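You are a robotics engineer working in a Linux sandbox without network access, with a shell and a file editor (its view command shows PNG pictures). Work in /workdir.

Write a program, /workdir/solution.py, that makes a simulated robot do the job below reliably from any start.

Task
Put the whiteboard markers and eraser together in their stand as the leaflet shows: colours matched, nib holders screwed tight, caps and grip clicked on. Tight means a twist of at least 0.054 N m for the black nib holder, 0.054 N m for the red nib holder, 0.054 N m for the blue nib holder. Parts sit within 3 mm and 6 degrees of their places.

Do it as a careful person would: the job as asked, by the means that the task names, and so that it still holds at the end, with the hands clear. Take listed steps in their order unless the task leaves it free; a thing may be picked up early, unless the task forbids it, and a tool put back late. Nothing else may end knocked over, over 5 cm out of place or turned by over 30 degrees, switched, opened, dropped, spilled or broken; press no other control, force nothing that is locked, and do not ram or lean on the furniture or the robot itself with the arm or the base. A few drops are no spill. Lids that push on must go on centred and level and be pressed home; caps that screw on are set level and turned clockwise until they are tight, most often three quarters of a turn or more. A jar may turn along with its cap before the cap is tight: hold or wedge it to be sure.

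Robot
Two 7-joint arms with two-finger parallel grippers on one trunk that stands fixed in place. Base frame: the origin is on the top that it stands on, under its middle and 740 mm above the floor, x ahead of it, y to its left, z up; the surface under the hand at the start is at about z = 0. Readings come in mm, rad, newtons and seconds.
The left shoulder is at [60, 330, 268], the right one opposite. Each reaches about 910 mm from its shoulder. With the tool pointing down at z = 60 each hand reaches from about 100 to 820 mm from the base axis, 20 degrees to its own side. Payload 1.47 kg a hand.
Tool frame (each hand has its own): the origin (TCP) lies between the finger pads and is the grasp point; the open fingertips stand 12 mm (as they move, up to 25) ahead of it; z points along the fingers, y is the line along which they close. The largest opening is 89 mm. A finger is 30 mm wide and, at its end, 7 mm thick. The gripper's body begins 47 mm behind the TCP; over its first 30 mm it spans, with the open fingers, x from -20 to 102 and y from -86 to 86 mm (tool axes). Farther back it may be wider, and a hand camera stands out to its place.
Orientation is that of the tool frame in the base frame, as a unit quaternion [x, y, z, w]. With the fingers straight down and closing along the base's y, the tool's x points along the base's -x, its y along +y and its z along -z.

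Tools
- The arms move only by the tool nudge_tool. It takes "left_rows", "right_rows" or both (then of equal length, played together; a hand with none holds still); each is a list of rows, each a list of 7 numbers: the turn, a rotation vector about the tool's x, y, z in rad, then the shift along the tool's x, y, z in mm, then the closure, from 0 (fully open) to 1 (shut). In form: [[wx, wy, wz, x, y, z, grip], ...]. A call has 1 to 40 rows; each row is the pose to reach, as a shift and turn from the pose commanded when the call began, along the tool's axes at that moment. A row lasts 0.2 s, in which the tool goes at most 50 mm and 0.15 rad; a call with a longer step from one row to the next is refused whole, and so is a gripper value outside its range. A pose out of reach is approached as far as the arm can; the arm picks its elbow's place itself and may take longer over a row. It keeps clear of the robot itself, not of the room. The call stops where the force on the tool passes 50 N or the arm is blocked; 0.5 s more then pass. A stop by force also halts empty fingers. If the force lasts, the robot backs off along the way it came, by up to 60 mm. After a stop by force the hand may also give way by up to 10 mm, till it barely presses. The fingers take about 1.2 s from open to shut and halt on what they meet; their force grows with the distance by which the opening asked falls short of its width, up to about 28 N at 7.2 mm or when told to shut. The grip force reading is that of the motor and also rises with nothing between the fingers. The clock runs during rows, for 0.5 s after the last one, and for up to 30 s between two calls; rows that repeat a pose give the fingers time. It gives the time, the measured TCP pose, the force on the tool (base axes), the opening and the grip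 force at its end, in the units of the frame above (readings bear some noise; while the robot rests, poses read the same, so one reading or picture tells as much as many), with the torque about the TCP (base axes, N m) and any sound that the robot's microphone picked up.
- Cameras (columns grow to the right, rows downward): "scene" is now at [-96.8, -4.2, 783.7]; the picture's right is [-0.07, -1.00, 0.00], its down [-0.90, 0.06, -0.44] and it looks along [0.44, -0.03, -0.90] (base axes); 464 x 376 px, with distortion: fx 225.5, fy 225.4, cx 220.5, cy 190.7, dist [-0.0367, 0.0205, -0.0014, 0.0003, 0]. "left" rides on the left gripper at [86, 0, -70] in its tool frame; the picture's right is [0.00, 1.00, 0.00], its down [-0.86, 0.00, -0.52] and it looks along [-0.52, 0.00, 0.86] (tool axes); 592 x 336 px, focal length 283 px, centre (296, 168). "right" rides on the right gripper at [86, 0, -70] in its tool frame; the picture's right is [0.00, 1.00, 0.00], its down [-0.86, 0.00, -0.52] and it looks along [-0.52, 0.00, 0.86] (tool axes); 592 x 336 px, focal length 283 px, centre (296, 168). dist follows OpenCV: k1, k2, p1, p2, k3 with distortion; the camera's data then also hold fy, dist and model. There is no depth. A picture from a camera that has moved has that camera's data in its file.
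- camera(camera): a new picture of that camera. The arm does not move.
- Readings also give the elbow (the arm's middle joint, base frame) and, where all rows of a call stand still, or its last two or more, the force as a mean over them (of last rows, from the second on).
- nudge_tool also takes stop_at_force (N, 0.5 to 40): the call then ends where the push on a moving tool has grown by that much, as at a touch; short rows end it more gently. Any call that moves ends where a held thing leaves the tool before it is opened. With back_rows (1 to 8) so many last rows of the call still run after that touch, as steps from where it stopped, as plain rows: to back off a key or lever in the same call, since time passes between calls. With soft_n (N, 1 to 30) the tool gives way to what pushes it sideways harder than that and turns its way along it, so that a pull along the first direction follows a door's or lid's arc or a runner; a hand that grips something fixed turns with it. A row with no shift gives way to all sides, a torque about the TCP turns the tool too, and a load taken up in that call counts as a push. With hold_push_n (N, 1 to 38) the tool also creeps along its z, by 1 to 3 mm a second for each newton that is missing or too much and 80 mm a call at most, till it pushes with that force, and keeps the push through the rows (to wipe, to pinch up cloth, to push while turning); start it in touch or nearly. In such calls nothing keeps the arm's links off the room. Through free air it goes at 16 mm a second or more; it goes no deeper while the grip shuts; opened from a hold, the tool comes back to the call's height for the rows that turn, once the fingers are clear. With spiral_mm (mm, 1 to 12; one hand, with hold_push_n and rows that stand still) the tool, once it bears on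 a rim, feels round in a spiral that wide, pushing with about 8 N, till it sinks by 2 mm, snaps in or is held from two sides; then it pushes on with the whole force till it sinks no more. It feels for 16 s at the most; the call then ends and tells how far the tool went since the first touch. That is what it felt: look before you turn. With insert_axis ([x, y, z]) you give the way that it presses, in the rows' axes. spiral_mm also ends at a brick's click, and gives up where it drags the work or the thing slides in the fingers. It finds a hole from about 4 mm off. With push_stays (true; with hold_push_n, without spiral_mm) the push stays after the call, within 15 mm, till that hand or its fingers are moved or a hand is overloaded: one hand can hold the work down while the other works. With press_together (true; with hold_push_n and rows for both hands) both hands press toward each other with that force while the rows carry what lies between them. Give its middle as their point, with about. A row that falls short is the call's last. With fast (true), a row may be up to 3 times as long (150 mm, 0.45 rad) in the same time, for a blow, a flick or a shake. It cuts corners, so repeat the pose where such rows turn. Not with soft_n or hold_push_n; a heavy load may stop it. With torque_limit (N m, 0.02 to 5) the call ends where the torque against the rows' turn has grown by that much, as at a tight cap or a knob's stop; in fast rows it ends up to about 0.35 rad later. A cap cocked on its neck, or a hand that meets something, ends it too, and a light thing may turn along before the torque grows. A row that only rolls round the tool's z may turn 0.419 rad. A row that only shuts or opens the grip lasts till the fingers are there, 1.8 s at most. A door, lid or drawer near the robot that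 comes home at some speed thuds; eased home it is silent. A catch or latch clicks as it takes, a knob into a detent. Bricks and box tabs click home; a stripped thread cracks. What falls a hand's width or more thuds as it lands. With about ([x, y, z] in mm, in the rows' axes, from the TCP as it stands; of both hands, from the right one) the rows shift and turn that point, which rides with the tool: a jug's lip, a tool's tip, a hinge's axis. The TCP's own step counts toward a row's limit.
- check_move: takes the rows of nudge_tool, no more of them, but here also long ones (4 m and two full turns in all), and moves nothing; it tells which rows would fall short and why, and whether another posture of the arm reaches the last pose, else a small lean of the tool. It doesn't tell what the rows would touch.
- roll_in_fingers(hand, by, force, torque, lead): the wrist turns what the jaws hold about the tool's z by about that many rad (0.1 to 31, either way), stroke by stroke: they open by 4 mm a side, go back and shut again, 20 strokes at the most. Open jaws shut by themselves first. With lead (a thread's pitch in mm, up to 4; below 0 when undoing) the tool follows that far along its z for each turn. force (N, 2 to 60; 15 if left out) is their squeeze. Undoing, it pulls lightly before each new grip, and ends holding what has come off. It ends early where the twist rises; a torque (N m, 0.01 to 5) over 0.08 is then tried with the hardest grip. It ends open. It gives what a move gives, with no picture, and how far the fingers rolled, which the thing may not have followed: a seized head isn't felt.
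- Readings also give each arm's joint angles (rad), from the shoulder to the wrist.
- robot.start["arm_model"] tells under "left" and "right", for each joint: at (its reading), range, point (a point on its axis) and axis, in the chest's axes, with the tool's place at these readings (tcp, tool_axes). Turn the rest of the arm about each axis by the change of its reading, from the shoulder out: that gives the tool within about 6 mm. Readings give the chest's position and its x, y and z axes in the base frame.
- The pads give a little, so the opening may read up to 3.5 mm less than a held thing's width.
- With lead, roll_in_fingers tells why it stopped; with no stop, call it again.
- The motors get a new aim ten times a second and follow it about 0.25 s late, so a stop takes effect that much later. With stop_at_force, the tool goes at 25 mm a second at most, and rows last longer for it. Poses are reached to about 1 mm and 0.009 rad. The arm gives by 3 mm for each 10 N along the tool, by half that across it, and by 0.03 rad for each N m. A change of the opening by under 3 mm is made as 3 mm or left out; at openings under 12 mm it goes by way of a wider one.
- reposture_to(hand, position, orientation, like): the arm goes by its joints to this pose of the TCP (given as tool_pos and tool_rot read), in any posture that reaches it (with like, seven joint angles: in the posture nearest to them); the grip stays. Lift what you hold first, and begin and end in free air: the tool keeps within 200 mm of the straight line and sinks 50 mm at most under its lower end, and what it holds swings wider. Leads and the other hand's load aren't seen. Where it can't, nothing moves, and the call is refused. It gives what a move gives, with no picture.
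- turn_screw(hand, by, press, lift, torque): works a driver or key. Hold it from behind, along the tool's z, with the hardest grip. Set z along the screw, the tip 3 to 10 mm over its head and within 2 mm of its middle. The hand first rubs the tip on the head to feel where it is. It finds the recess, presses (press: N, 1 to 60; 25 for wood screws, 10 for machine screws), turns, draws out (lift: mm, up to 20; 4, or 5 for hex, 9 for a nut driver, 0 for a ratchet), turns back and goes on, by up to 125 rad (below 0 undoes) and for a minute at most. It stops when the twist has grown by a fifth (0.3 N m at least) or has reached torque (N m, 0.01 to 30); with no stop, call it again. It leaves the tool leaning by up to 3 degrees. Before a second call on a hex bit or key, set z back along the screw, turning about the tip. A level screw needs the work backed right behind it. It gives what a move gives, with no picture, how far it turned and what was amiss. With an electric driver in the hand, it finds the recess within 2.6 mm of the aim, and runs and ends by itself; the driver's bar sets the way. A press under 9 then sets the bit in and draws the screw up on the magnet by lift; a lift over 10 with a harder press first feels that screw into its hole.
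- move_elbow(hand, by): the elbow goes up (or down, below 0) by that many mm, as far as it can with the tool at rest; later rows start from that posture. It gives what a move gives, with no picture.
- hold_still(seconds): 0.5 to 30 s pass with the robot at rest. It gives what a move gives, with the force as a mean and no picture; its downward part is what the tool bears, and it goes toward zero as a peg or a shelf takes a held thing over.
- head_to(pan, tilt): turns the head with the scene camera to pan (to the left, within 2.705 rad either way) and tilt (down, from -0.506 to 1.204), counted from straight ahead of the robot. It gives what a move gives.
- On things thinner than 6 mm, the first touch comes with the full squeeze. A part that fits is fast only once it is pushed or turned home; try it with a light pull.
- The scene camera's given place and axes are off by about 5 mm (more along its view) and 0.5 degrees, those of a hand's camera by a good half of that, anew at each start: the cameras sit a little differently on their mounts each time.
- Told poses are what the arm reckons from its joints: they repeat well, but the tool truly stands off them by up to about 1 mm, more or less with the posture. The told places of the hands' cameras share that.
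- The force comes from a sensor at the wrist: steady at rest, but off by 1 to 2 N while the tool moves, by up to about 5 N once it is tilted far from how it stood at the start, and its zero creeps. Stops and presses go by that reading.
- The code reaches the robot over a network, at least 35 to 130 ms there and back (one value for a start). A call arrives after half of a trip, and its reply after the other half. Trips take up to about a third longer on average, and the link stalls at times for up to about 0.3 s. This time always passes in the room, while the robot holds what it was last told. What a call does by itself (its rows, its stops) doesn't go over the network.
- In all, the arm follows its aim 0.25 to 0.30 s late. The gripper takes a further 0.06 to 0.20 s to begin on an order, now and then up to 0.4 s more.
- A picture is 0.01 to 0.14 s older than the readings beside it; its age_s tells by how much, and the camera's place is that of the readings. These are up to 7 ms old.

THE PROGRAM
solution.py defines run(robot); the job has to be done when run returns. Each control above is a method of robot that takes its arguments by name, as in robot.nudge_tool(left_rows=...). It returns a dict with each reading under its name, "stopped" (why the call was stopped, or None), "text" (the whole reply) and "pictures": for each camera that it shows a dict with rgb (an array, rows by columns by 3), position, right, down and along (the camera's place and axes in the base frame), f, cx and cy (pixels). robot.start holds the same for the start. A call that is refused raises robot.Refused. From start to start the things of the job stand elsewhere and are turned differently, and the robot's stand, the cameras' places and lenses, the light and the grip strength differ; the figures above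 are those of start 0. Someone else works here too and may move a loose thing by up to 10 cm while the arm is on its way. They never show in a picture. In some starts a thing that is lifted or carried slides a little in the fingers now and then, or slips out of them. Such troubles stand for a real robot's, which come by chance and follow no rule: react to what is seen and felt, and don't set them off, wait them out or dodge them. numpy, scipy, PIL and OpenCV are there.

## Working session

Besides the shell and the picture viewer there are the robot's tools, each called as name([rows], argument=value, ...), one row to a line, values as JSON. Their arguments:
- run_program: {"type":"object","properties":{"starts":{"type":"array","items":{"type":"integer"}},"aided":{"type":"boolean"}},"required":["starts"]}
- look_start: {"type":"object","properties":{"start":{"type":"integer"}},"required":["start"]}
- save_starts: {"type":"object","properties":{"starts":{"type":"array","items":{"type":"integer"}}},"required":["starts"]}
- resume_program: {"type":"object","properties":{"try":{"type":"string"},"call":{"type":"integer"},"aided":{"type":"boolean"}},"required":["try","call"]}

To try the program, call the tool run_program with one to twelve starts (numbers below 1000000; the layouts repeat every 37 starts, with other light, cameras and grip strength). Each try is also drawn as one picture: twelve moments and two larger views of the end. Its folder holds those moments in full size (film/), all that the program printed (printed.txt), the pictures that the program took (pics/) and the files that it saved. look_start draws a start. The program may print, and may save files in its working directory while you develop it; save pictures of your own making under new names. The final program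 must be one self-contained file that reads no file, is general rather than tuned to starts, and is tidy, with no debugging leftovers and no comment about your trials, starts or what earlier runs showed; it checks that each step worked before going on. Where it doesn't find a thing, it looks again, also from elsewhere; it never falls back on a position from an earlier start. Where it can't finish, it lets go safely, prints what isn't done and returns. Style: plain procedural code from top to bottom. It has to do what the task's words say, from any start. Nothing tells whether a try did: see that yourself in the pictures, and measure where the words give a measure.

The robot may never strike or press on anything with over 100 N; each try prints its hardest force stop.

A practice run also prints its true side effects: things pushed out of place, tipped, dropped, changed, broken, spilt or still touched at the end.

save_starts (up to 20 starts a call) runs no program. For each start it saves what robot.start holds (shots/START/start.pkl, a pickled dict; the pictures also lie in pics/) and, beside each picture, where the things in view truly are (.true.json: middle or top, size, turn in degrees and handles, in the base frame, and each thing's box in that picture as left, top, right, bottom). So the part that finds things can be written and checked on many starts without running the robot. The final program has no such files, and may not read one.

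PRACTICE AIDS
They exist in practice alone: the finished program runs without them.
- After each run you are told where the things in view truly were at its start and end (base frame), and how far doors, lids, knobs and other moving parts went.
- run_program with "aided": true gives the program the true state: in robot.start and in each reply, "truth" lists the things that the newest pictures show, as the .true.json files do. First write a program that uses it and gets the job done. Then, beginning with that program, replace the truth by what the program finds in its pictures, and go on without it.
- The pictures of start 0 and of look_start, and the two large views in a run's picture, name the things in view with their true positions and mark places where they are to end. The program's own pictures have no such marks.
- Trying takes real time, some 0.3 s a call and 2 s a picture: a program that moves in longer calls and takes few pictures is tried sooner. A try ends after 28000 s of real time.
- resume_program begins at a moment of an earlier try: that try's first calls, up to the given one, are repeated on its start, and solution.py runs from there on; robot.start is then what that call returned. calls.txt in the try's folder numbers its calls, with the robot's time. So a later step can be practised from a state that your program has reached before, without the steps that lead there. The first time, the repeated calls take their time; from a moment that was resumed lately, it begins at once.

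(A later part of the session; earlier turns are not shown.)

```bash
cd /workdir; cat src/60_skills.py
```

```text
# ---------------------------------------------------------------------------------------- looking

def arrive(robot, plan):
    """Go to the first pose of a plan; where that fails, the plan is shunned from then on."""
    _, hand, chain, poses = plan
    if travel(robot, hand, chain) and settle(robot, hand, poses[0], 1.5):
        return True
    note("not arrived", hand, chain[0], joints_of(hand))  # dbg
    shunned.append(plan)
    return False


def arrive_by(robot, planner):
    """Plan and go, anew where the way proves shut; gives the plan that got there, or None."""
    for _ in range(3):
        plan = planner()
        if not plan or arrive(robot, plan):
            return plan
    return None


def look(robot, hand, focus=None, earlier=()):
    view = take_picture(robot, hand)
    take_stock([*earlier, view], focus)
    return view


def look_from(robot, plan, focus=None, earlier=()):
    """Carry out a plan for a view; gives the picture, or None."""
    if plan is None or plan[1] in held:
        return None
    set_fingers(robot, plan[1], FULLY_OPEN)
    return look(robot, plan[1], focus, earlier) if arrive(robot, plan) else None


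def scan(robot, names):
    """Look over the table, outward from where the things were last seen, till they are all found."""
    cells, spare = table_cells(25)
    doubt, views = 1.0 * (spare > 0), []
    for _ in range(50):
        missing = [name for name in names if name not in things]
        if not missing or len(views) == 24:
            break
        likely = np.exp(-np.linalg.norm((cells - last_seen.get(missing[0], MIDDLE))[:, :2], axis=1) / 220) * doubt
        candidates = np.argsort(-likely)[:300:3]
        nearness = np.exp(-np.linalg.norm(cells[candidates, None] - cells, axis=2) ** 2 / 150 ** 2)
        spot = cells[candidates[np.argmax(nearness @ likely * doubt[candidates])]]
        doubt[np.linalg.norm(cells - spot, axis=1) < 45] *= 0.3
        headings = ALL_ROUND[::2] + chance.random()
        note("find", len(missing), missing[0], "spot", spot, "doubt %.0f" % doubt.sum())  # dbg
        away = 270 if missing[0] in last_seen and len(views) < 2 else 400
        some = headings if len(views) < 6 else chance.permutation(headings)[:4]
        plan = plan_view(spot, away, (0.3, 0.65), some) or plan_view(spot, 290, (0.1, 0.5, 0.9), headings)
        view = look_from(robot, plan, earlier=views[-4:])
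        if view:
            views.append(view)
            doubt[well_seen(view, cells)] *= 0.06
    return all(name in things for name in names)


def find(robot, names):
    """Make sure of the things' places; the stand and the rack come first, as the parts are told from them."""
    return scan(robot, missing_holders()) and scan(robot, names)


def is_in_place(robot, name):
    """See that a part stands in its seat: from where the nearer hand is, or else from a better place."""
    view = look(robot, min(HANDS, key=lambda hand: distance(tool_of(hand), seat_of(name))))
    for slants in ((0.65, 0.9), (0.5, 0.8), None):
        shown = is_shown(view, name, things[name]) if view and "stand" in things else None
        if shown is not None or slants is None or not find(robot, []):
            return shown is not False
        top = carry(seat_of(name), (0, 0, length_of(name)))
        view = look_from(robot, plan_view(top, 210, slants, ALL_ROUND[::2] + chance.random()))


def find_open_end(robot, name):
    """Look into a lying cap from either end, till it is clear which end is open."""
    for slant, side in ((0.95, 0), (0.95, 0.4), (0.78, 0.55)):
        if name in oriented or name not in things:
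            return
        axis = heading_of(things[name][:3, 2])
        headings = [axis + turn + offset for turn in (0, np.pi) for offset in {-side, side}]
        look_from(robot, plan_view(middle_of(name), 190, (slant,), headings, skip=[name]), name)


# --------------------------------------------------------------------------------------- handling

def grips(hand, thickness):
    return -3.5 < width_of(hand) - thickness < 2


def holds_well(hand):
    """The fingers close further when a part has slid to their edge."""
    return hand in held and width_of(hand) > girth[hand] - 1.3


def height_over(hand, pose):
    return tool_of(hand)[2, 3] - pose[2, 3]


def bear(robot, hand, unloaded, push, aim=None):
    """Bring the tool's push to a force (base axes), in small steps that may keep it over an aim."""
    for _ in range(14):
        here, missing = tool_of(hand), push + force_on(hand) - unloaded
        if abs(missing[2]) < 2 and np.linalg.norm(missing[:2]) < 2 + (aim is not None) * abs(push[2]) / 6:
            return
        target = here if aim is None else aim
        move = np.clip((target - here)[:3, 3] + 0.3 * missing, -2.5, 2.5)
        move[2] = np.clip(0.55 * missing[2], -4.5, 6)
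        nudge(robot, hand, [row(hand, np.cross(here[:3, 2], target[:3, 2]) @ here[:3, :3], move @ here[:3, :3])])
        note("   bear", push, force_on(hand) - unloaded, (tool_of(hand) - target)[:3, 3], sounds[-1:])  # dbg


def ease_off(robot, hand, unloaded, aim=None):
    bear(robot, hand, unloaded, np.zeros(3), aim)


def pick_up(robot, name, plan):
    """Take a part as planned, after a last look at it."""
    _, hand, _, (above, tool) = plan
    believed, width = things[name], span_of(name, tool)
    set_fingers(robot, hand, width)
    if not arrive(robot, plan):
        return False
    look(robot, hand, name)
    if name not in things:
        return False
    change = things[name] @ inverse(believed)
    above, tool = change @ above, change @ tool
    if (distance(things[name], believed) > 15 or np.linalg.norm(turn_between(things[name], believed)) > 0.3
            or hand_room(tool, hand_balls(width), obstacles([name])) < -3):
        note("moved", name, believed[:3, 3], things[name][:3, 3])  # dbg
        return False
    if settle(robot, hand, above) and not glide(robot, hand, tool, 5, stop_at_force=5):
        note("touched", name, (tool_of(hand) - tool)[:3, 3], force_on(hand))  # dbg
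        glide(robot, hand, shift(z=1.5) @ tool_of(hand))
    elif is_at(hand, tool, 4):
        settle(robot, hand, tool)
    if not is_at(hand, tool, 4):
        note("SHORT", name, (tool_of(hand) - tool)[:3, 3])  # dbg
        shunned.append(plan)
        glide(robot, hand, above, 12)
        return False
    set_fingers(robot, hand, 0)
    note("gripped", name, hand, width_of(hand), (tool_of(hand) - tool)[:3, 3], force_on(hand))  # dbg
    if thickness_of(name) - 3.5 < width_of(hand) < width - FINGER_GAP + 3:
        (taken_upright.add if is_upright(things[name]) else taken_upright.discard)(name)
        held[hand], girth[hand] = (name, inverse(tool) @ things[name]), width_of(hand)
        above = above @ inverse(tool) @ tool_of(hand)
    else:
        set_fingers(robot, hand, width)
    lose_track(name)
    glide(robot, hand, above, 12)
    return hand in held


def rake_out(robot, name):
    """Push or roll a part to where the fingers can get round it; afterwards it has to be found anew."""
    plan, believed = name not in racked and plan_rake(name), middle_of(name)
    if plan:
        _, hand, _, (above, start, end) = plan
        set_fingers(robot, hand, 0)
        if arrive(robot, plan) and look(robot, hand, name) and name in things and np.linalg.norm(middle_of(name) - believed) < 4:
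            glide(robot, hand, start, 2.5, stop_at_force=3)
            note("rake", name, (tool_of(hand) - start)[:3, 3], force_on(hand), (end - start)[:3, 3], start[:3, 2])  # dbg
            if not is_at(hand, start, 9) or not glide(robot, hand, end @ inverse(start) @ tool_of(hand), 5, stop_at_force=7):
                shunned.append(plan)
            note("raked", name, (tool_of(hand) - end)[:3, 3], force_on(hand))  # dbg
            glide(robot, hand, above @ inverse(start) @ tool_of(hand), 12)
        elif name in things:
            return
    lose_track(name)


def release(robot, hand, pose, way_out):
    """Open the fingers from a part that now rests at the pose, and draw them away."""
    name, _ = held.pop(hand)
    things[name], trust[name] = pose, 1
    set_fingers(robot, hand, width_of(hand) + FINGER_GAP)
    glide(robot, hand, way_out, 12)


def lay_down(robot, hand):
    """Set the part in a hand down on a free spot of the table; failing that, on whatever is below it."""
    for _ in range(4):
        plan = hand in held and plan_laying(hand)
        if plan and arrive(robot, plan) and hand in held:
            (name, grasp), (above, tool), unloaded = held[hand], plan[3], force_on(hand)
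            if is_bare(look(robot, hand), middle_of(name, tool @ grasp)):
                glide(robot, hand, shift(z=20) @ tool, 8, stop_at_force=4)
                glide(robot, hand, tool, 2.5, stop_at_force=3)
            if hand in held and height_over(hand, tool) < 15:
                ease_off(robot, hand, unloaded)
                release(robot, hand, shift(z=-0.5) @ tool @ grasp, above)
                note("laid", name, things[name][:3, 3])  # dbg
                return
            glide(robot, hand, above)
            shunned.append(plan)
    if hand in held:
        (name, grasp), above = held[hand], tool_of(hand)
        note("LAST RESORT", name, above[:3, 3])  # dbg
        glide(robot, hand, shift(z=-above[2, 3]) @ above, 8, stop_at_force=3)
        if hand in held:
            release(robot, hand, tool_of(hand) @ grasp, above)
        lose_track(name)


def line_up(robot, hand):
    """Look at the stand and the held part, and bring the part over its seat; gives the poses of seating."""
    for _ in range(3):
        if not holds_well(hand):
            return None
        look(robot, hand)
        if "stand" not in things:
            return None
        name, grasp = held[hand]
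        turn = heading_of((inverse(seat_of(name)) @ tool_of(hand) @ grasp)[:2, 0])
        if kind_of(name) in BLOCK:
            turn = np.round(turn / np.pi) * np.pi
        poses = seating(name, seat_of(name) @ spin(turn) @ inverse(grasp))
        if not is_at(hand, poses[1], 25) or hand_room(poses[2], hand_balls(width_of(hand)), obstacles([name])) < -5:
            return None
        if is_at(hand, poses[1], 4):
            return poses
        settle(robot, hand, poses[1])
    return None


def tap_round(robot, hand, spots):
    """Press the held part lightly on what it rests on, at one spot after another; tells whether it sank."""
    sunk = tool_of(hand)[2, 3] - 1.6
    step(robot, hand, [(0, 0, -2), (0, 0, -3.5)])
    for x, y in np.diff(spots, axis=0):
        note("   tap", "%.1f" % (tool_of(hand)[2, 3] - sunk - 1.6), tool_of(hand)[:2, 3], force_on(hand))  # dbg
        if not holds_well(hand) or tool_of(hand)[2, 3] < sunk:
            break
        step(robot, hand, [(0, 0, 5.5), (x, y, 5.5), (x, y, 5.5), (x, y, 2), (x, y, 0)])
    return tool_of(hand)[2, 3] < sunk


def level_shift(tool, across, along):
    return shift(*(across * np.cross(tool[:3, 1], UP) + along * tool[:3, 1]))


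def feel_slide(robot, hand, above, name):
    """Touch the held part on the rim of its seat; gives how much lower it hangs in the fingers than was thought."""
    balls, solids = hand_balls(width_of(hand)), obstacles([RESTS_ON[name]])
    starts = [level_shift(above, *side * np.array(ON_RIM[kind_of(name)])) @ above for side in (1, -1)]
    start = max(starts, key=lambda pose: hand_room(shift(z=-WAITS_ABOVE) @ pose, balls, solids))
    settle(robot, hand, start, stop_at_force=5)
    touched = not glide(robot, hand, shift(z=-WAITS_ABOVE - 5.5) @ start, 2.5, stop_at_force=3.5)
    slide = height_over(hand, start) + WAITS_ABOVE
    note("felt", touched, "%.1f" % slide, force_on(hand))  # dbg
    glide(robot, hand, start)
    return slide if touched else 0


def lower_into_seat(robot, hand, let_go, entrance):
    """Lower the held part till it rests, feeling for the way in where it meets a rim; tells whether it is in."""
    kind, unloaded = kind_of(held[hand][0]), force_on(hand)
    hangs = kind == "cartridge"
    for _ in range(6):
        lowest = shift(z=-height_over(hand, let_go) - (0 if hangs else 5)) @ tool_of(hand)
        rests = not glide(robot, hand, lowest, 2.5, stop_at_force=3.5) or (force_on(hand) - unloaded)[2] > 1.5
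        height = height_over(hand, let_go)
        deep = height < SEATED_WITHIN[kind] or "snap" in sounds
        note("down", kind, rests, (tool_of(hand) - let_go)[:3, 3], force_on(hand) - unloaded, width_of(hand))  # dbg
        if not holds_well(hand) or not rests or height > entrance + 12 or (deep and kind != "nib holder"):
            break
        spread = TAP_SPREAD[kind] * (1 if height > entrance - 8 else 0.5)
        sank = tap_round(robot, hand, THREAD_TAPS if deep else RIM_TAPS * spread)
        ease_off(robot, hand, unloaded)
        if not sank:
            break
    ease_off(robot, hand, unloaded)
    return holds_well(hand) and deep and (rests or hangs)


def put_in(robot, hand):
    """Bring the held part into its seat and let it go there."""
    name, grasp = held[hand]
    kind = kind_of(name)
    plan = arrive_by(robot, lambda: holds_well(hand) and plan_seating(hand, name, grasp))
    if not plan or not holds_well(hand) or not settle(robot, hand, plan[3][1], stop_at_force=5):
        return False
    for attempt, offset in enumerate((0, 4.5, -4.5)):
        poses = line_up(robot, hand)
        if not poses:
            break
        high, above, let_go = (level_shift(pose, offset, 0) @ pose for pose in poses)
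        entrance = (above - let_go)[2, 3] - WAITS_ABOVE
        if kind in ON_RIM:
            let_go = shift(z=feel_slide(robot, hand, above, name)) @ let_go
        if settle(robot, hand, above, stop_at_force=5) and holds_well(hand) and lower_into_seat(robot, hand, let_go, entrance):
            release(robot, hand, waiting_pose_of(name), high)
            return True
        upside_down = kind == "cap" and attempt and height_over(hand, let_go) > 20
        settle(robot, hand, shift(z=-height_over(hand, above)) @ tool_of(hand))
        if hand in held and upside_down:
            held[hand] = name, end_for_end(name, grasp)
            taken_upright.discard(name)
            break
    glide(robot, hand, shift(z=-height_over(hand, plan[3][0])) @ tool_of(hand))
    return False


def over_seat(robot, name, plan, width):
    """Go above a part that waits in its seat and look again; gives the plan's poses, brought up to date."""
    if plan is None:
        return None
    planned = seat_of(name)
    set_fingers(robot, plan[1], max(width, 40))
    if not arrive(robot, plan):
        return None
    view = look(robot, plan[1])
    if "stand" not in things or distance(seat_of(name), planned) > 12 or is_shown(view, name, things[name]) is False:
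        return None
    set_fingers(robot, plan[1], width)
    poses = [seat_of(name) @ inverse(planned) @ pose for pose in plan[3]]
    return poses if settle(robot, plan[1], poses[0]) else None


def twist(robot, hand, angle, **options):
    count = int(abs(angle) / 0.4) + 1
    nudge(robot, hand, [row(hand, (0, 0, angle * k / count)) for k in range(1, count + 1)], **options)


def screw_tight(robot, name):
    """Run a nib holder down under a light push, then twist it home."""
    plan = plan_strokes(name)
    poses = over_seat(robot, name, plan, STEM + FINGER_GAP)
    if not poses:
        return False
    hand, stroke = plan[1], sum(turn_between(a, b)[2] for a, b in zip(poses, poses[1:]))
    turned, hard_strokes, tight = 0.0, 0, False
    while not tight and stroke > 0.6 and turned < 2.5 * RUN_DOWN and hard_strokes < 4:
        aim = shift(z=max(RESTS_HIGH["nib holder"] + 2.5 - turned * PITCH / (2 * np.pi), 2)) @ poses[1]
        if not settle(robot, hand, aim, **({} if turned else {"stop_at_force": 5})):
            break
        unloaded = force_on(hand)
        set_fingers(robot, hand, 0)
        note("stroke", name, hand, "%.1f of %.1f" % (turned, stroke), width_of(hand), force_on(hand) - unloaded, joints_of(hand), TWIST(name))  # dbg
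        if not STEM - 3.5 < width_of(hand) < thickness_of(name) + 2:
            break
        if turned < RUN_DOWN or not grips(hand, STEM):
            twist(robot, hand, stroke, hold_push_n=6 if turned < RUN_DOWN else 14)
            note("   turned", (tool_of(hand) - poses[1])[:3, 3], force_on(hand) - unloaded, now[hand + "_moment"])  # dbg
        else:
            hard_strokes += 1
            tight = twist_home(robot, hand, aim, unloaded, stroke)
        made = wrap(heading_of(aim[:2, 0]) - heading_of(tool_of(hand)[:2, 0]), -0.5)
        turned, stroke = turned + made, stroke if made > stroke - 0.2 else made - 0.3
        ease_off(robot, hand, unloaded, aim)
        set_fingers(robot, hand, STEM + FINGER_GAP)
        if not tight:
            twist(robot, hand, -made)
    if not tight:
        shunned.append(plan)
    note("screwed", name, tight, TWIST(name))  # dbg
    set_fingers(robot, hand, STEM + FINGER_GAP)
    glide(robot, hand, shift(z=50) @ tool_of(hand), 12)
    return tight


def twist_home(robot, hand, aim, unloaded, stroke):
    """One stroke with the barrel wedged in its socket; tells whether the twist rose well past tight.

    The push goes down and along the stand, toward its middle, where it can neither slide nor tip it.
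    """
    slack, steps, high_readings = now[hand + "_moment"][2], max(int(stroke / 0.3), 6), 0
    bear(robot, hand, unloaded, -30 * UP, aim)
    for count in range(steps):
        bear(robot, hand, unloaded, min(6 + 0.5 * count, 10) * things["stand"][:3, 0] - 32 * UP)
        twist(robot, hand, stroke / steps)
        high_readings += count > 0 and now[hand + "_moment"][2] - slack > 1.35 * TIGHT
        note("   hard", (tool_of(hand) - aim)[:3, 3], force_on(hand) - unloaded, now[hand + "_moment"], slack, TWIST(seated[-1]))  # dbg
        if high_readings == 2:
            break
    bear(robot, hand, unloaded, -30 * UP)
    return high_readings == 2


def press_home(robot, name):
    """Press on a cap or the grip with shut fingers till it snaps on."""
    plan = plan_press(name)
    poses = over_seat(robot, name, plan, 0)
    if not poses:
        return False
    hand, (above, tool) = plan[1], poses
    unloaded = force_on(hand)
    if glide(robot, hand, shift(z=10) @ tool, 5, stop_at_force=4):
        glide(robot, hand, shift(z=-4) @ tool, 1.5, stop_at_force=3)
    aim = tool_of(hand)
    note("press", name, (aim - tool)[:3, 3], force_on(hand) - unloaded)  # dbg
    if -2.5 < height_over(hand, tool) < 5:
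        for force in range(10, 47, 6):
            snapped = "snap" in sounds
            bear(robot, hand, unloaded, -force * UP, aim)
            if snapped:
                break
    ease_off(robot, hand, unloaded, aim)
    glide(robot, hand, above, 12)
    return "snap" in sounds
```

```bash
cd /workdir; sed -n 1,175p src/10_geometry.py; cat src/70_job.py
```

```text
"""Puts the whiteboard markers and the eraser together in their stand.

Lengths are in mm, angles in rad, forces in N. A pose is a 4 x 4 matrix in the base frame. The pose
of a part has its origin in the middle of the end that goes down, and its z toward the other end.
"""
import itertools
import re

import cv2
import numpy as np
from scipy.optimize import linear_sum_assignment
from scipy.spatial.transform import Rotation

# ---------------------------------------------------------------------------------------- the set

COLOURS = ("black", "red", "blue")
PARTS = [colour + " " + kind for kind in ("barrel", "cartridge", "nib holder", "cap") for colour in COLOURS] + ["pad", "grip"]
RESTS_ON = dict(zip(PARTS, ["stand"] * 3 + PARTS[:9] + ["stand", "pad"]))
# Round parts, as stacked pieces of (height, radius) rings.
PROFILE = {
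    "barrel": [[(0, 10.5), (79, 10.5)], [(79, 8.5), (86, 8.5)]],
    "cartridge": [[(0, 6.0), (88, 6.0)]],
    "nib holder": [[(0, 10.5), (18, 10.5)], [(18, 7.0), (29, 7.0), (37, 3.0)], [(37, 2.6), (44, 1.2)]],
    "cap": [[(0, 10.5), (34.5, 10.5), (36, 9.0)]],
}
BAND, WHITE_END = (43, 66), [(83, 6), (86, 6), (88, 4.5)]  # a barrel's label, a cartridge's upper end
BLOCK = {"stand": (300, 76, 36), "rack": (160, 96, 30), "pad": (100, 44, 14), "grip": (100, 44, 20)}
SOCKETS = {"black": (-120, 8), "red": (-62, 8), "blue": (-4, 8)}
LABEL_ROW, LABEL_SIZE, SOCKET_RADIUS = -24, (30, 14), 11.1
TRAY, TRAY_SIZE = (88, 0), (102, 46)
SEAT = {"barrel": 8, "cartridge": 12, "nib holder": 88, "cap": 105, "pad": 31, "grip": 45}
ENTRANCE = {"barrel": 36, "cartridge": 94, "nib holder": 100, "cap": 132, "pad": 36, "grip": 49}
RESTS_HIGH = {"nib holder": 5, "cap": 1.4, "grip": 1.5}  # above its seat, till it is screwed or pressed
SEATED_WITHIN = {"barrel": 14, "cartridge": 30, "nib holder": 4, "cap": 8, "pad": 2.6, "grip": 1.4}
PITCH, RUN_DOWN, TIGHT = 1.6, 20, 0.054  # a nib holder's thread, the turn that runs it down, the twist in N m
COLLAR, STEM = 18, 14  # of a nib holder: the collar's height, the stem's thickness
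RACK_ROWS = {"barrel": -28, "cartridge": 28}
RACK_COLUMNS, RACK_FLOOR = (-55, 0, 55), 5
NIB_DROOP = np.radians(15)
LEAFLET_WIDTH, LEAFLET_FOOT, LEAFLET_TOP = 420, 193, (153, 265)
TINT = {"black": (0, 0, 0), "red": (1, -1, 0), "blue": (-1, 0, 1)}
WOOD = np.array([1.30, 1.0, 0.64])

# -------------------------------------------------------------------------------------- the robot

HANDS = ("left", "right")
OTHER = {"left": "right", "right": "left"}
SIDE = {"left": 1, "right": -1}
SHOULDER = {"left": np.array([60.0, 330, 268]), "right": np.array([60.0, -330, 268])}
JOINT_SIGNS = {"left": np.array([-1.0, 1, -1, 1, -1, 1, -1]), "right": np.ones(7)}
LOWEST = np.array([-3.054, -2.024, -3.054, -0.052, -3.054, -1.658, -3.054])
HIGHEST = np.array([3.054, 2.059, 3.054, 3.159, 3.054, 3.106, 3.054])
OFFSETS = np.array([[0, 0, 0], [0, 0, 0], [0, 0, 293], [52.5, 0, 0], [-77.5, 0, 342.5], [0, 0, 0],
                    [-76, 0, 97], [0, 0, 149.8]])
FLANGE = np.diag([-1.0, -1, 1])
# Balls that cover the right arm: link, x, y, z, radius. The left arm is its mirror image.
ARM_BALLS = np.array([
    [0, 0, 0, -225, 52], [0, 0, 0, -180, 49], [0, 0, 0, -135, 49], [0, 0, -8, -90, 48],
    [0, 0, -18, -45, 45], [0, 0, -10, 0, 48], [1, 0, 70, 0, 50], [1, 0, 80, 60, 42],
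    [1, 0, 70, 125, 50], [1, 0, 10, 130, 50], [1, 0, 0, 180, 46], [2, 0, 0, -70, 46],
    [2, 22, 14, -38, 45], [2, 52, 20, 0, 47], [3, 0, -60, 0, 48], [3, -38, -72, 36, 42],
    [3, -77, -66, 76, 46], [3, -77, -5, 85, 47], [3, -77, 0, 150, 43], [4, 0, 0, -150, 42],
    [4, 0, -22, -110, 40], [4, 0, -50, -72, 32], [4, 0, -58, -36, 32], [4, 0, -48, 0, 40],
    [5, 0, 0, 0, 41], [5, -40, 0, 0, 41], [5, -76, 0, 0, 44], [5, -76, 0, 45, 44],
    [5, -76, 0, 82, 46]], float)
# Balls that cover the gripper's body and camera, in the tool frame: x, y, z, radius.
PALM_BALLS = np.array([[0, -22, -72, 31], [0, 22, -72, 31], [0, -15, -112, 38], [0, 15, -112, 38],
                       [-38, 0, -92, 23], [-38, 0, -110, 23], [58, 0, -98, 14], [93, 0, -82, 20]], float)
FULLY_OPEN = 88.7
LINK_MARGIN, MAST_MARGIN, BODY_MARGIN = 15, 12, 26  # kept to the things, to the mast and to the arms
CAUTIONS = (1.0, 0.73, 0.45)  # the shares of these margins that are tried in turn where room is short
UP = np.array([0.0, 0, 1])
CAMERA, CAMERA_TILT = (86, 0, -70), 0.66  # a hand camera's place, and its best line of sight from the tool's z
NEAR, FAR = 330, 540  # how far off a camera places a part well, and how far off it still finds it
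MIDDLE = np.array([330.0, 0, 0])  # of the space in which both arms work

# ------------------------------------------------------------------------------ how things are held

ALL_ROUND = np.arange(24) * np.pi / 12
# Spots at which a part is tried on a rim, from the middle outward, and at which a thread is made to catch.
RIM_TAPS = np.array([(0.72 * k ** 0.5 * np.cos(2.4 * k), 0.72 * k ** 0.5 * np.sin(2.4 * k)) for k in range(24)])
THREAD_TAPS = np.array([(0, 0)] + [(1.7 * np.cos(angle), 1.7 * np.sin(angle)) for angle in ALL_ROUND[::5]] + [(0, 0)])
TAP_SPREAD = {"barrel": 1, "cartridge": 1.25, "nib holder": 2.4, "cap": 2.4, "pad": 1, "grip": 1}
# So far off its seat, across and along the line of the fingers, a part surely lands on the rim.
ON_RIM = {"nib holder": (10, 0), "pad": (0, 5), "grip": (0, 5)}
HOVER, WAITS_ABOVE, FINGER_GAP, TABLE_GAP = 70, 18, 14, 1.8
# How far from a part's lower end the fingers begin, if it is taken lying.
FINGER_FOOT = {"barrel": 48, "cartridge": 60, "nib holder": -2, "cap": 2.5, "pad": 6.5, "grip": 5}
# For a part that is taken standing: the height of the grasp on it, and its depth in the fingers.
UPRIGHT_GRASP = {"barrel": (72, 15), "cartridge": (81, 8), "nib holder": (9, 7), "cap": (26, 10)}
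# For a round part that lies: penalty, the camera's heading from the part's upper end, lean. The
# fingers lean toward the lower end, so that they still point down when the part has been stood up.
LYING_GRASPS = ((0.0, np.pi, 0.62), (0.2, np.pi, 0.45), (0.6, np.pi, 0.25), (0.8, 0, -0.9), (1.0, np.pi, 0),
                (1.2, 0, -0.65), (2.0, 0, -0.35))

# ------------------------------------------------------------------------- what the program knows

now = {}      # the latest readings
opening = {}  # hand -> the opening that was last asked of it
held = {}     # hand -> (name of the part, its pose in the tool frame)
girth = {}    # hand -> the opening at which it gripped that part
things = {}   # name -> pose
room = {}     # table (outline) and wall (solid)
trust = {}    # name -> how good the sighting of a loose part was, from 0 to 1
last_seen = {}  # name -> where a thing that is missing was last
seated = []   # the parts that have been put in their seats
done = []     # the parts that are fast in their seats
oriented = set()  # the caps whose open end is known
sounds = []   # what was heard since the last part was taken
shunned = []  # the plans that the arms could not carry out
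slots = {}    # part -> its place in the rack
racked = []   # the parts that still stand in the rack
tints = {}    # slot of the rack -> the sum of the colours that were seen in it
taken_upright = set()  # the parts that stood on end when they were last taken
mounting = {}  # camera -> correction of its told pose
balance = {}  # camera -> colour gains
chance = np.random.default_rng(0)


def kind_of(name):
    return name.split(" ", 1)[1] if name.startswith(COLOURS) else name


def colour_of(name):
    return {"pad": "plain", "grip": "green"}.get(name, name.split(" ")[0])


def length_of(name):
    kind = kind_of(name)
    return PROFILE[kind][-1][-1][0] if kind in PROFILE else BLOCK[kind][2]


def thickness_of(name):
    kind = kind_of(name)
    return 2 * PROFILE[kind][0][0][1] if kind in PROFILE else BLOCK[kind][1]


# --------------------------------------------------------------------------------------- geometry

def rotation_z(angle):
    c, s, o = np.cos(angle), np.sin(angle), np.zeros(np.shape(angle))
    return np.stack([c, -s, o, s, c, o, o, o, o + 1], -1).reshape(np.shape(angle) + (3, 3))


def rotation_y(angle):
    c, s, o = np.cos(angle), np.sin(angle), np.zeros(np.shape(angle))
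    return np.stack([c, o, s, o, o + 1, o, -s, o, c], -1).reshape(np.shape(angle) + (3, 3))


def frame(position=(0, 0, 0), rotation=np.eye(3)):
    pose = np.eye(4)
    pose[:3, :3], pose[:3, 3] = rotation, position
    return pose


def shift(x=0.0, y=0.0, z=0.0):
    return frame((x, y, z))


def spin(angle):
    return frame(rotation=rotation_z(angle))


def tip_over(angle):
    return frame(rotation=rotation_y(angle))


def inverse(pose):
    return np.linalg.inv(pose)


def carry(pose, points):
    return np.asarray(points, float) @ pose[:3, :3].T + pose[:3, 3]


# ---------------------------------------------------------------------------------------- the job

def get_bearings(robot):
    """Calibrate the hand cameras, find the table and the leaflet, then the stand and the parts."""
    now.update({key: value for key, value in robot.start.items() if key != "pictures"})
    opening.update({hand: FULLY_OPEN for hand in HANDS})
    slots.update({colour + " " + kind: (x, y) for kind, y in RACK_ROWS.items() for colour, x in zip(COLOURS, RACK_COLUMNS)})
    racked.extend(slots)
    for hand in HANDS:
        calibrate(prepare(hand, robot.start["pictures"][hand]))
    views = [prepare("scene", robot.start["pictures"]["scene"])]
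    for pan in (0.0, -0.9, 0.9, None):
        find_table(views)
        find_leaflet(views)
        if "leaflet" in things or pan is None:
            break
        ask(robot, "head_to", pan=pan, tilt=1.0)
        views.append(take_picture(robot, "scene"))
    find(robot, PARTS)


def bring_to_seat(robot, name):
    """Fetch a part and put it in its seat; one that lies awkwardly is first moved to a free spot."""
    moves = 0
    for _ in range(8):
        if not find(robot, [name]) or name in seated:
            break
        if kind_of(name) == "cap":
            find_open_end(robot, name)
            if name not in things:
                continue
        plan = plan_pick(name)
        note("plan", name, plan and plan[1], CHOICE[0])  # dbg
        awkward = not plan or (plan[0] > 3.2 and not moves and name not in racked)
        if awkward or (kind_of(name) == "cap" and name not in oriented and not moves):
            plan, awkward = plan_move(name), True
        if not plan:
            rake_out(robot, name)
        elif pick_up(robot, name, plan):
            sounds.clear()
            if not awkward and put_in(robot, plan[1]):
                seated.append(name)
                break
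            lay_down(robot, plan[1])
            moves += 1
    return name in seated


def fit_part(robot, name):
    """Seat a part and make it fast; tells whether that worked."""
    fasten = {"nib holder": screw_tight, "cap": press_home, "grip": press_home}.get(kind_of(name))
    for attempt in range(5):
        if not (name in seated or bring_to_seat(robot, name)) or not find(robot, []):
            return False
        if fasten and fasten(robot, name):
            return True
        if not is_in_place(robot, name):
            note("NOT IN PLACE", name)  # dbg
            lose_track(name)
        elif not fasten:
            return True
        elif attempt % 2 and fasten is press_home:
            plan = plan_move(name)
            if plan and pick_up(robot, name, plan):
                lay_down(robot, plan[1])
    return False


def run(robot):
    ROBOT[0] = robot  # dbg
    get_bearings(robot)
    for _, step_parts in itertools.groupby(PARTS, kind_of):
        for name in 2 * list(step_parts):
            if name not in done: note("=====", name)  # dbg
            if name not in done and RESTS_ON[name] in done + ["stand"] and fit_part(robot, name):
                done.append(name)
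                things[name] = seat_of(name)
    for hand in HANDS:
        stand_aside(robot, hand)
    take_picture(robot, "scene"); note("FINAL", FINAL())  # dbg
    left_over = [name for name in PARTS if name not in done]
    print("Not done: " + ", ".join(left_over) if left_over else "The markers and the eraser are together in their stand.")
```

```bash
cd /workdir; sed -n 1,86p src/30_motion.py; sed -n 24,121p src/50_planning.py; sed -n 160,186p src/50_planning.py; cat dev/exp_bar.py; cat src/05_debug.py
```

```text
# ----------------------------------------------------------------------------------------- motion

def ask(robot, control, **arguments):
    """Call a control and keep its readings; None if it is refused."""
    try:
        reply = getattr(robot, control)(**arguments)
    except robot.Refused as why:
        note("refused", control, why)  # dbg
        return None
    now.update({key: value for key, value in reply.items() if key != "pictures"})
    sounds.extend(word for line in reply["text"].splitlines() if "heard" in line for word in re.findall("[a-z]+", line))
    if reply["stopped"] or "heard" in reply["text"]: note("  *", control, reply["stopped"], [line for line in reply["text"].splitlines() if "heard" in line]) if "as much as was asked" not in (reply["stopped"] or "") else 0  # dbg
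    TRUTH[0] = reply.get("truth", TRUTH[0])  # dbg
    for hand in held: note("      hold", held[hand][0], HOLD(hand), control) if HOLD(hand) else 0  # dbg
    for hand in [hand for hand in held if width_of(hand) < 6 or "left the tool" in (reply["stopped"] or "")]:
        note("LOST", held[hand][0], tool_of(hand)[:3, 3])  # dbg
        name, _ = held.pop(hand)
        last_seen[name] = tool_of(hand)[:3, 3]
        oriented.discard(name)
    return reply


def joints_of(hand):
    return np.array(now[hand + "_joint angles"], float)


def tool_of(hand):
    return frame(now[hand + "_tool_pos"], Rotation.from_quat(now[hand + "_tool_rot"]).as_matrix())


def width_of(hand):
    return now[hand + "_grip_width"]


def force_on(hand):
    return np.array(now[hand + "_wrist_force"], float)


def balls_of(hand):
    return hand_balls(width_of(hand), held.get(hand))


def row(hand, turn=(0, 0, 0), move=(0, 0, 0)):
    return [float(value) for value in (*turn, *move, np.clip(1 - opening[hand] / FULLY_OPEN, 0, 1))]


def nudge(robot, hand, rows, **options):
    return ask(robot, "nudge_tool", **{hand + "_rows": rows}, **options)


def set_fingers(robot, hand, width):
    for _ in range(3):
        if opening[hand] == width and width_of(hand) > width - 4:
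            return
        opening[hand] = width
        nudge(robot, hand, [row(hand)])


def glide(robot, hand, pose, step=25.0, **options):
    """One straight move of the tool; tells whether it ran to its end."""
    here = tool_of(hand)
    turn, move = turn_between(here, pose), carry(inverse(here), pose[:3, 3])
    count = int(np.clip(np.ceil(max(np.linalg.norm(move) / step, np.linalg.norm(turn) / 0.12)), 1, 40))
    reply = nudge(robot, hand, [row(hand, turn * k / count, move * k / count) for k in range(1, count + 1)], **options)
    return bool(reply) and not reply["stopped"]


def step(robot, hand, moves):
    """Shift the tool through points that are given in base axes, from where it was last told to be."""
    nudge(robot, hand, [row(hand, move=move) for move in np.array(moves, float) @ tool_of(hand)[:3, :3]])


def is_at(hand, pose, within=1.0):
    here = tool_of(hand)
    return distance(here, pose) < within and np.linalg.norm(turn_between(here, pose)) < within / 60


def settle(robot, hand, pose, within=1.0, **options):
    """Go straight to a pose and take out what the move left over."""
    for _ in range(3):
        if is_at(hand, pose, within):
            return True
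        if not glide(robot, hand, pose, **options):
            return False
    return is_at(hand, pose, 2 * within + 1)



def finger_corners(tool, name):
    return carry(tool, box((-15, 15), [0], [fingertips(thickness_of(name))]))


def lowered(tool, name, height):
    """The tool pose, moved up or down till the lowest corner of its fingers is at the height."""
    return shift(z=height - finger_corners(tool, name)[:, 2].min()) @ tool


def pinching(name, point, heading, lean, height):
    """A tool pose whose fingers reach down to the height and bear on the part around the point."""
    offset = shift(-np.clip(20 * lean, -15, 15), 0, -fingertips(thickness_of(name)))
    return lowered(pointing_down(point, heading, lean) @ offset, name, height)


def span_of(name, tool):
    """The opening that lets the fingers of a tool pose pass a part."""
    return 2 * abs(carry(inverse(tool), np.vstack(body_of(name)))[:, 1]).max() + FINGER_GAP


def grasps_of(name):
    """The ways to take a part, as it rests now, for seating: (penalty, tool poses that hold it alike)."""
    kind, pose = kind_of(name), things[name]
    if kind in BLOCK:
        ways = [(3 * abs(lean) + max(lean, 0) + abs(along) / 40,
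                 [pinching(name, carry(pose @ spin(turn), (along, 0, 0)), heading_of(pose[:3, 0]) + turn, lean,
                           pose[2, 3] + FINGER_FOOT[kind]) for turn in (0, np.pi)])
                for lean in (0, -0.2, 0.2, -0.4, 0.4, -0.65, 0.65) for along in (0, -18, 18, -34, 34)]
        return sorted(ways, key=lambda way: way[0])
    if is_upright(pose):
        height, depth = UPRIGHT_GRASP[kind]
        return [(1.5 * abs(lean) + max(lean, 0),
                 [pointing_down(carry(pose, (0, 0, height)), heading, lean) @ shift(z=depth - fingertips(thickness_of(name)))
                  for heading in ALL_ROUND]) for lean in (0, -0.3, 0.3, -0.6, -0.85, 0.6, 0.85)]
    ways, along = [], np.array([*pose[:2, 2], 0])
    for penalty, turn, lean in LYING_GRASPS:
        tool = pinching(name, pose[:3, 3], heading_of(along) + turn, lean, level_of(name) + TABLE_GAP)
        excess = carry(inverse(pose), finger_corners(tool, name))[:, 2].min() - FINGER_FOOT[kind]
        ways.append((penalty, [shift(*(-excess * along / (along @ along))) @ tool]))
    return ways


def plain_grasps_of(name):
    """The ways to take a part just to move it."""
    kind, pose = kind_of(name), things[name]
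    if kind in BLOCK or is_upright(pose):
        return grasps_of(name)
    point = carry(pose, (0, 0, PROFILE[kind][0][1][0] / 2))
    ways = [(abs(lean) + 3 * abs(skew),
             [pinching(name, point, heading_of(pose[:3, 2]) + turn + skew, lean, level_of(name) + TABLE_GAP)
              for turn in (0, np.pi)])
            for lean in (0, -0.3, 0.3, -0.6, 0.6, 0.72, -0.9, -1.15) for skew in (0, -0.25, 0.25, -0.5, 0.5, -0.8, 0.8, -1.1, 1.1, -1.3, 1.3)]
    return sorted(ways, key=lambda way: way[0])


def seating(name, tool):
    """From the tool pose that has a held part in its seat: the poses to come by, to wait at and to let go."""
    kind = kind_of(name)
    let_go = shift(z=RESTS_HIGH.get(kind, 0)) @ tool
    if kind == "cartridge":
        let_go = lowered(tool, name, ENTRANCE[kind] + 3)
    return [shift(z=ENTRANCE[kind] + above - SEAT[kind]) @ tool for above in (55, WAITS_ABOVE)] + [let_go]


def plan_seating(hand, name, grasp):
    turns = (0, np.pi) if kind_of(name) in BLOCK else ALL_ROUND
    choices = [seating(name, seat_of(name) @ spin(turn) @ inverse(grasp)) for turn in turns]
    return easiest([hand], choices, thickness_of(name) + FINGER_GAP, [name])


def plan_pick(name, to_seat=True, seatings=None, caution=1.0):
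    """The best plan to take a part, if need be so that the same hand can seat it; or None."""
    best, seatings = None, {} if seatings is None else seatings
    for way, (penalty, tools) in enumerate(grasps_of(name) if to_seat else plain_grasps_of(name)):
        approaches = [[[shift(z=HOVER) @ tool, tool] for tool in tools]]
        if name not in racked:
            approaches.append([[tool @ shift(z=-HOVER), tool] for tool in tools])
        for hand, choices in itertools.product(HANDS, approaches):
            limit = (best[0] if best else np.inf) - penalty - 0.3 * (choices is not approaches[0])
            pick = limit > 0.6 and easiest([hand], choices, span_of(name, tools[0]), [name], caution)
            if not pick or pick[0] + 0.3 > limit:
                continue
            if to_seat and (hand, way) not in seatings:
                seatings[hand, way] = plan_seating(hand, name, inverse(pick[3][1]) @ things[name])
            place = seatings[hand, way] if to_seat else pick
            if place and pick[0] + place[0] < limit:
                best = (penalty + pick[0] + place[0], *pick[1:])
                CHOICE[0] = (round(penalty, 2), round(pick[0], 2), round(place[0], 2))  # dbg
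    return best


def plan_move(name):
    """The best plan to take a part just to move it, with less room to spare if need be; or None."""
    return next(filter(None, (plan_pick(name, to_seat=False, caution=caution) for caution in CAUTIONS)), None)




def plan_laying(hand):
    """The best plan to set a held part down on a free spot from which it can be seated, or None."""
    name, grasp = held[hand]
    cells, spare = table_cells(60)
    for _, _, _, poses in shunned:
        spare = np.minimum(spare, np.linalg.norm((cells - poses[-1][:3, 3])[:, :2], axis=1))
    cells = cells[(spare > 70) & over_table(cells, 120)]
    cells = cells[np.argsort(np.linalg.norm(cells - MIDDLE, axis=1))]
    best, seatings = None, {}
    for count, cell in enumerate(cells[:60:2]):
        for heading in ALL_ROUND[::3] + chance.random():
            pose = standing(cell, heading) if name in taken_upright else lying(name, cell, heading)
            tool = shift(z=0.5) @ pose @ inverse(grasp)
            plan = easiest([hand], [[shift(z=HOVER) @ tool, tool]], thickness_of(name) + FINGER_GAP)
            if plan and (not best or plan[0] + 1 < best[0]):
                things[name] = pose
                later = "stand" in things and plan_pick(name, seatings=seatings)
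                del things[name]
                cost = plan[0] + (later[0] if later else 8)
                best = (cost, *plan[1:]) if not best or cost < best[0] else best
        if best and best[0] < 1.6 + 0.25 * count:
            break
    return best



def wrench(robot, hand):
    ask(robot, "hold_still", seconds=0.5)
    return force_on(hand), np.array(now[hand + "_moment"])


def run(robot):
    ROBOT[0] = robot
    UPRIGHT_GRASP["barrel"] = (62, 24)
    get_bearings(robot)
    name = "red barrel"
    plan = plan_pick(name); hand = plan[1]
    assert pick_up(robot, name, plan)
    grasp = held[hand][1]
    plan = arrive_by(robot, lambda: plan_seating(hand, name, grasp)); settle(robot, hand, plan[3][1])
    high, above, let_go = line_up(robot, hand)
    note("tool", above[:3, :3].ravel(), "grasp", grasp[:3, 3])
    near = shift(z=-12) @ above
    for r, n in ((0, 1), (0.8, 6), (1.6, 8), (2.6, 8), (0, 1)):
        for k in range(n):
            a = 2 * np.pi * (k + r) / n; off = np.array([r * np.cos(a), r * np.sin(a), 0])
            glide(robot, hand, shift(*off) @ near); glide(robot, hand, shift(*off) @ near)
            F0, M0 = wrench(robot, hand)
            glide(robot, hand, shift(z=-18) @ tool_of(hand), 2.5, stop_at_force=3.5)
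            t = tool_of(hand); h0 = height_over(hand, let_go); e = (t - let_go)[:2, 3]
            out = ""
            if h0 > 17:
                step(robot, hand, [(0, 0, -2), (0, 0, -3.5)])
                F, M = wrench(robot, hand); F, M = F - F0, M - M0
                L = (tool_of(hand) @ grasp)[2, 3] - tool_of(hand)[2, 3]
                h1 = height_over(hand, let_go)
                c = np.array([(L * F[0] - 1000 * M[1]) / F[2], (1000 * M[0] + L * F[1]) / F[2]]) - (tool_of(hand) @ grasp - tool_of(hand))[:2, 3]
                out = "h1 %.1f F %s M %s c %s" % (h1, F.round(1), (1000 * M).round(), c.round(1))
                for turn in (0.4, -0.4):
                    nudge(robot, hand, [row(hand, (0, 0, turn * j / 2)) for j in (1, 2)])
                    out += " tw %.1f %s" % (height_over(hand, let_go), (force_on(hand) - F0).round(1))
                ease_off(robot, hand, F0)
            note("T", off[:2].round(1), e.round(1), "h0 %.1f" % h0, out, HOLD(hand) or "")
            glide(robot, hand, shift(z=-height_over(hand, near)) @ tool_of(hand), 8)
    look(robot, hand)
import pickle, time, sys  # dbg
import numpy as np  # dbg
np.set_printoptions(precision=2, suppress=True, linewidth=200)  # dbg
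LOG = open("log.txt", "w")  # dbg
def note(*words): print("%6.1f" % now.get("time", 0), *words, file=LOG, flush=True)  # dbg
SHOTS = [0]  # dbg
def keep_picture(camera, picture): SHOTS[0] += 1; note("picture", SHOTS[0], camera); pickle.dump(dict(now={k: v for k, v in now.items() if k not in ("text", "arm_model")}, camera=camera, picture=dict(picture, rgb=cv2.imencode(".png", picture["rgb"])[1]), things=dict(things), held=dict(held), room=dict(room), done=list(done), seated=list(seated), oriented=set(oriented), slots=dict(slots), racked=list(racked), mounting=dict(mounting), truth=TRUTH[0]), open("v%03d.pkl" % SHOTS[0], "wb"))  # dbg
TRUTH = [None]  # dbg
CHOICE = [None]  # dbg
ROBOT = [None]  # dbg
def TWIST(name): return [(t["name"][-6:], t["yaw"], t["foot_top_z"], t["tilt"]) for t in TRUTH[0] or [] if t["name"] in (name, colour_of(name) + " marker barrel")]  # dbg
def HOLD(hand):  # dbg
    name, grasp = held[hand]; mine = tool_of(hand) @ grasp  # dbg
    for t in [t for t in TRUTH[0] or [] if truth_name(t["name"]) == name]:  # dbg
        off = tool_of(hand)[:3, :3].T @ (np.array(t["centre"]) - middle_of(name, mine)); tilt = t["tilt"] - np.degrees(np.arccos(np.clip(mine[2, 2], -1, 1)))  # dbg
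        if np.linalg.norm(off) > 3 or abs(tilt) > 3.5: return "%s %.0f w %.1f" % (off, tilt, width_of(hand))  # dbg
SCORES, SHADE = [None], [None]  # dbg
def OFF(name): return [str((middle_of(name) - t["centre"]).round(1)) for t in TRUTH[0] or [] if truth_name(t["name"]) == name] or "?"  # dbg
def FINAL():  # dbg
    T = load_truth(TRUTH[0] or []); things.update({k: T[k] for k in T if k == "stand"})  # dbg
    return " ".join("%s %.1f/%.1f" % (n, np.linalg.norm((T[n] - seat_of(n))[:2, 3]), (T[n] - seat_of(n))[2, 3]) for n in T if n in PARTS and distance(T[n], seat_of(n)) > 2.2), len(T)  # dbg
```

```bash
cd /workdir; ls -d runs/034* tries/034* 2>/dev/null | head; ls | head -30; cat dev/lg.sh; cat dev/t_bar.py
```

```text
runs/034_start58
runs/034_start59
dev
pics
runs
shots
solution.py
src
start0
view
#!/bin/bash
# lg.sh run start from to [exclude]
awk -v a=${3:-0} -v b=${4:-99999} '$1>=a && $1<=b' /workdir/runs/$1_start$2/log.txt | grep -v "^ *[0-9.]* *\(${5:-bear\|hard\|turned\|stroke\|picture\|gate\|=====}\)" | sed 's/np.float64//g; s/  */ /g; s/stopped in row [0-9]* //; s/; the commanded pose is now the measured one//; s/nudge_tool//' | cut -c1-${W:-130} | awk '{k=$2 $3 $4; if(k==p && $2=="find"){n++; next} if(n) print "   (+" n ")"; n=0; p=k; print}'
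import glob,re,sys,numpy as np
for f in sorted(sum([glob.glob('/workdir/runs/%s_*/log.txt'%r) for r in sys.argv[1:]],[])):
    out=[];cur=None
    for l in open(f):
        m=re.search(r'gripped (\w+) barrel (\w+) ([\d.]+) (\[.*?\])',l)
        if m: cur=dict(n=m[1][:3]+m[2][0],taps=0,tilt=0,first=None);out.append(cur);continue
        if 'gripped' in l: cur=None
        if cur is None: continue
        if ' tap ' in l: cur['taps']+=1
        m=re.search(r'hold \w+ barrel \[.*?\] (-?\d+)',l)
        if m: cur['tilt']=max(cur['tilt'],abs(int(m[1])))
        m=re.search(r'down barrel \w+ \[(.*?)\]',l)
        if m and cur['first'] is None: cur['first']=np.round(np.array(m[1].split(),float),1)
    print(f.split('/')[3][4:],' | '.join('%s %s t%d a%d'%(c['n'],'' if c['first'] is None else '%.1f,%.0f'%(np.hypot(*c['first'][:2]),c['first'][2]),c['taps'],c['tilt']) for c in out))
```

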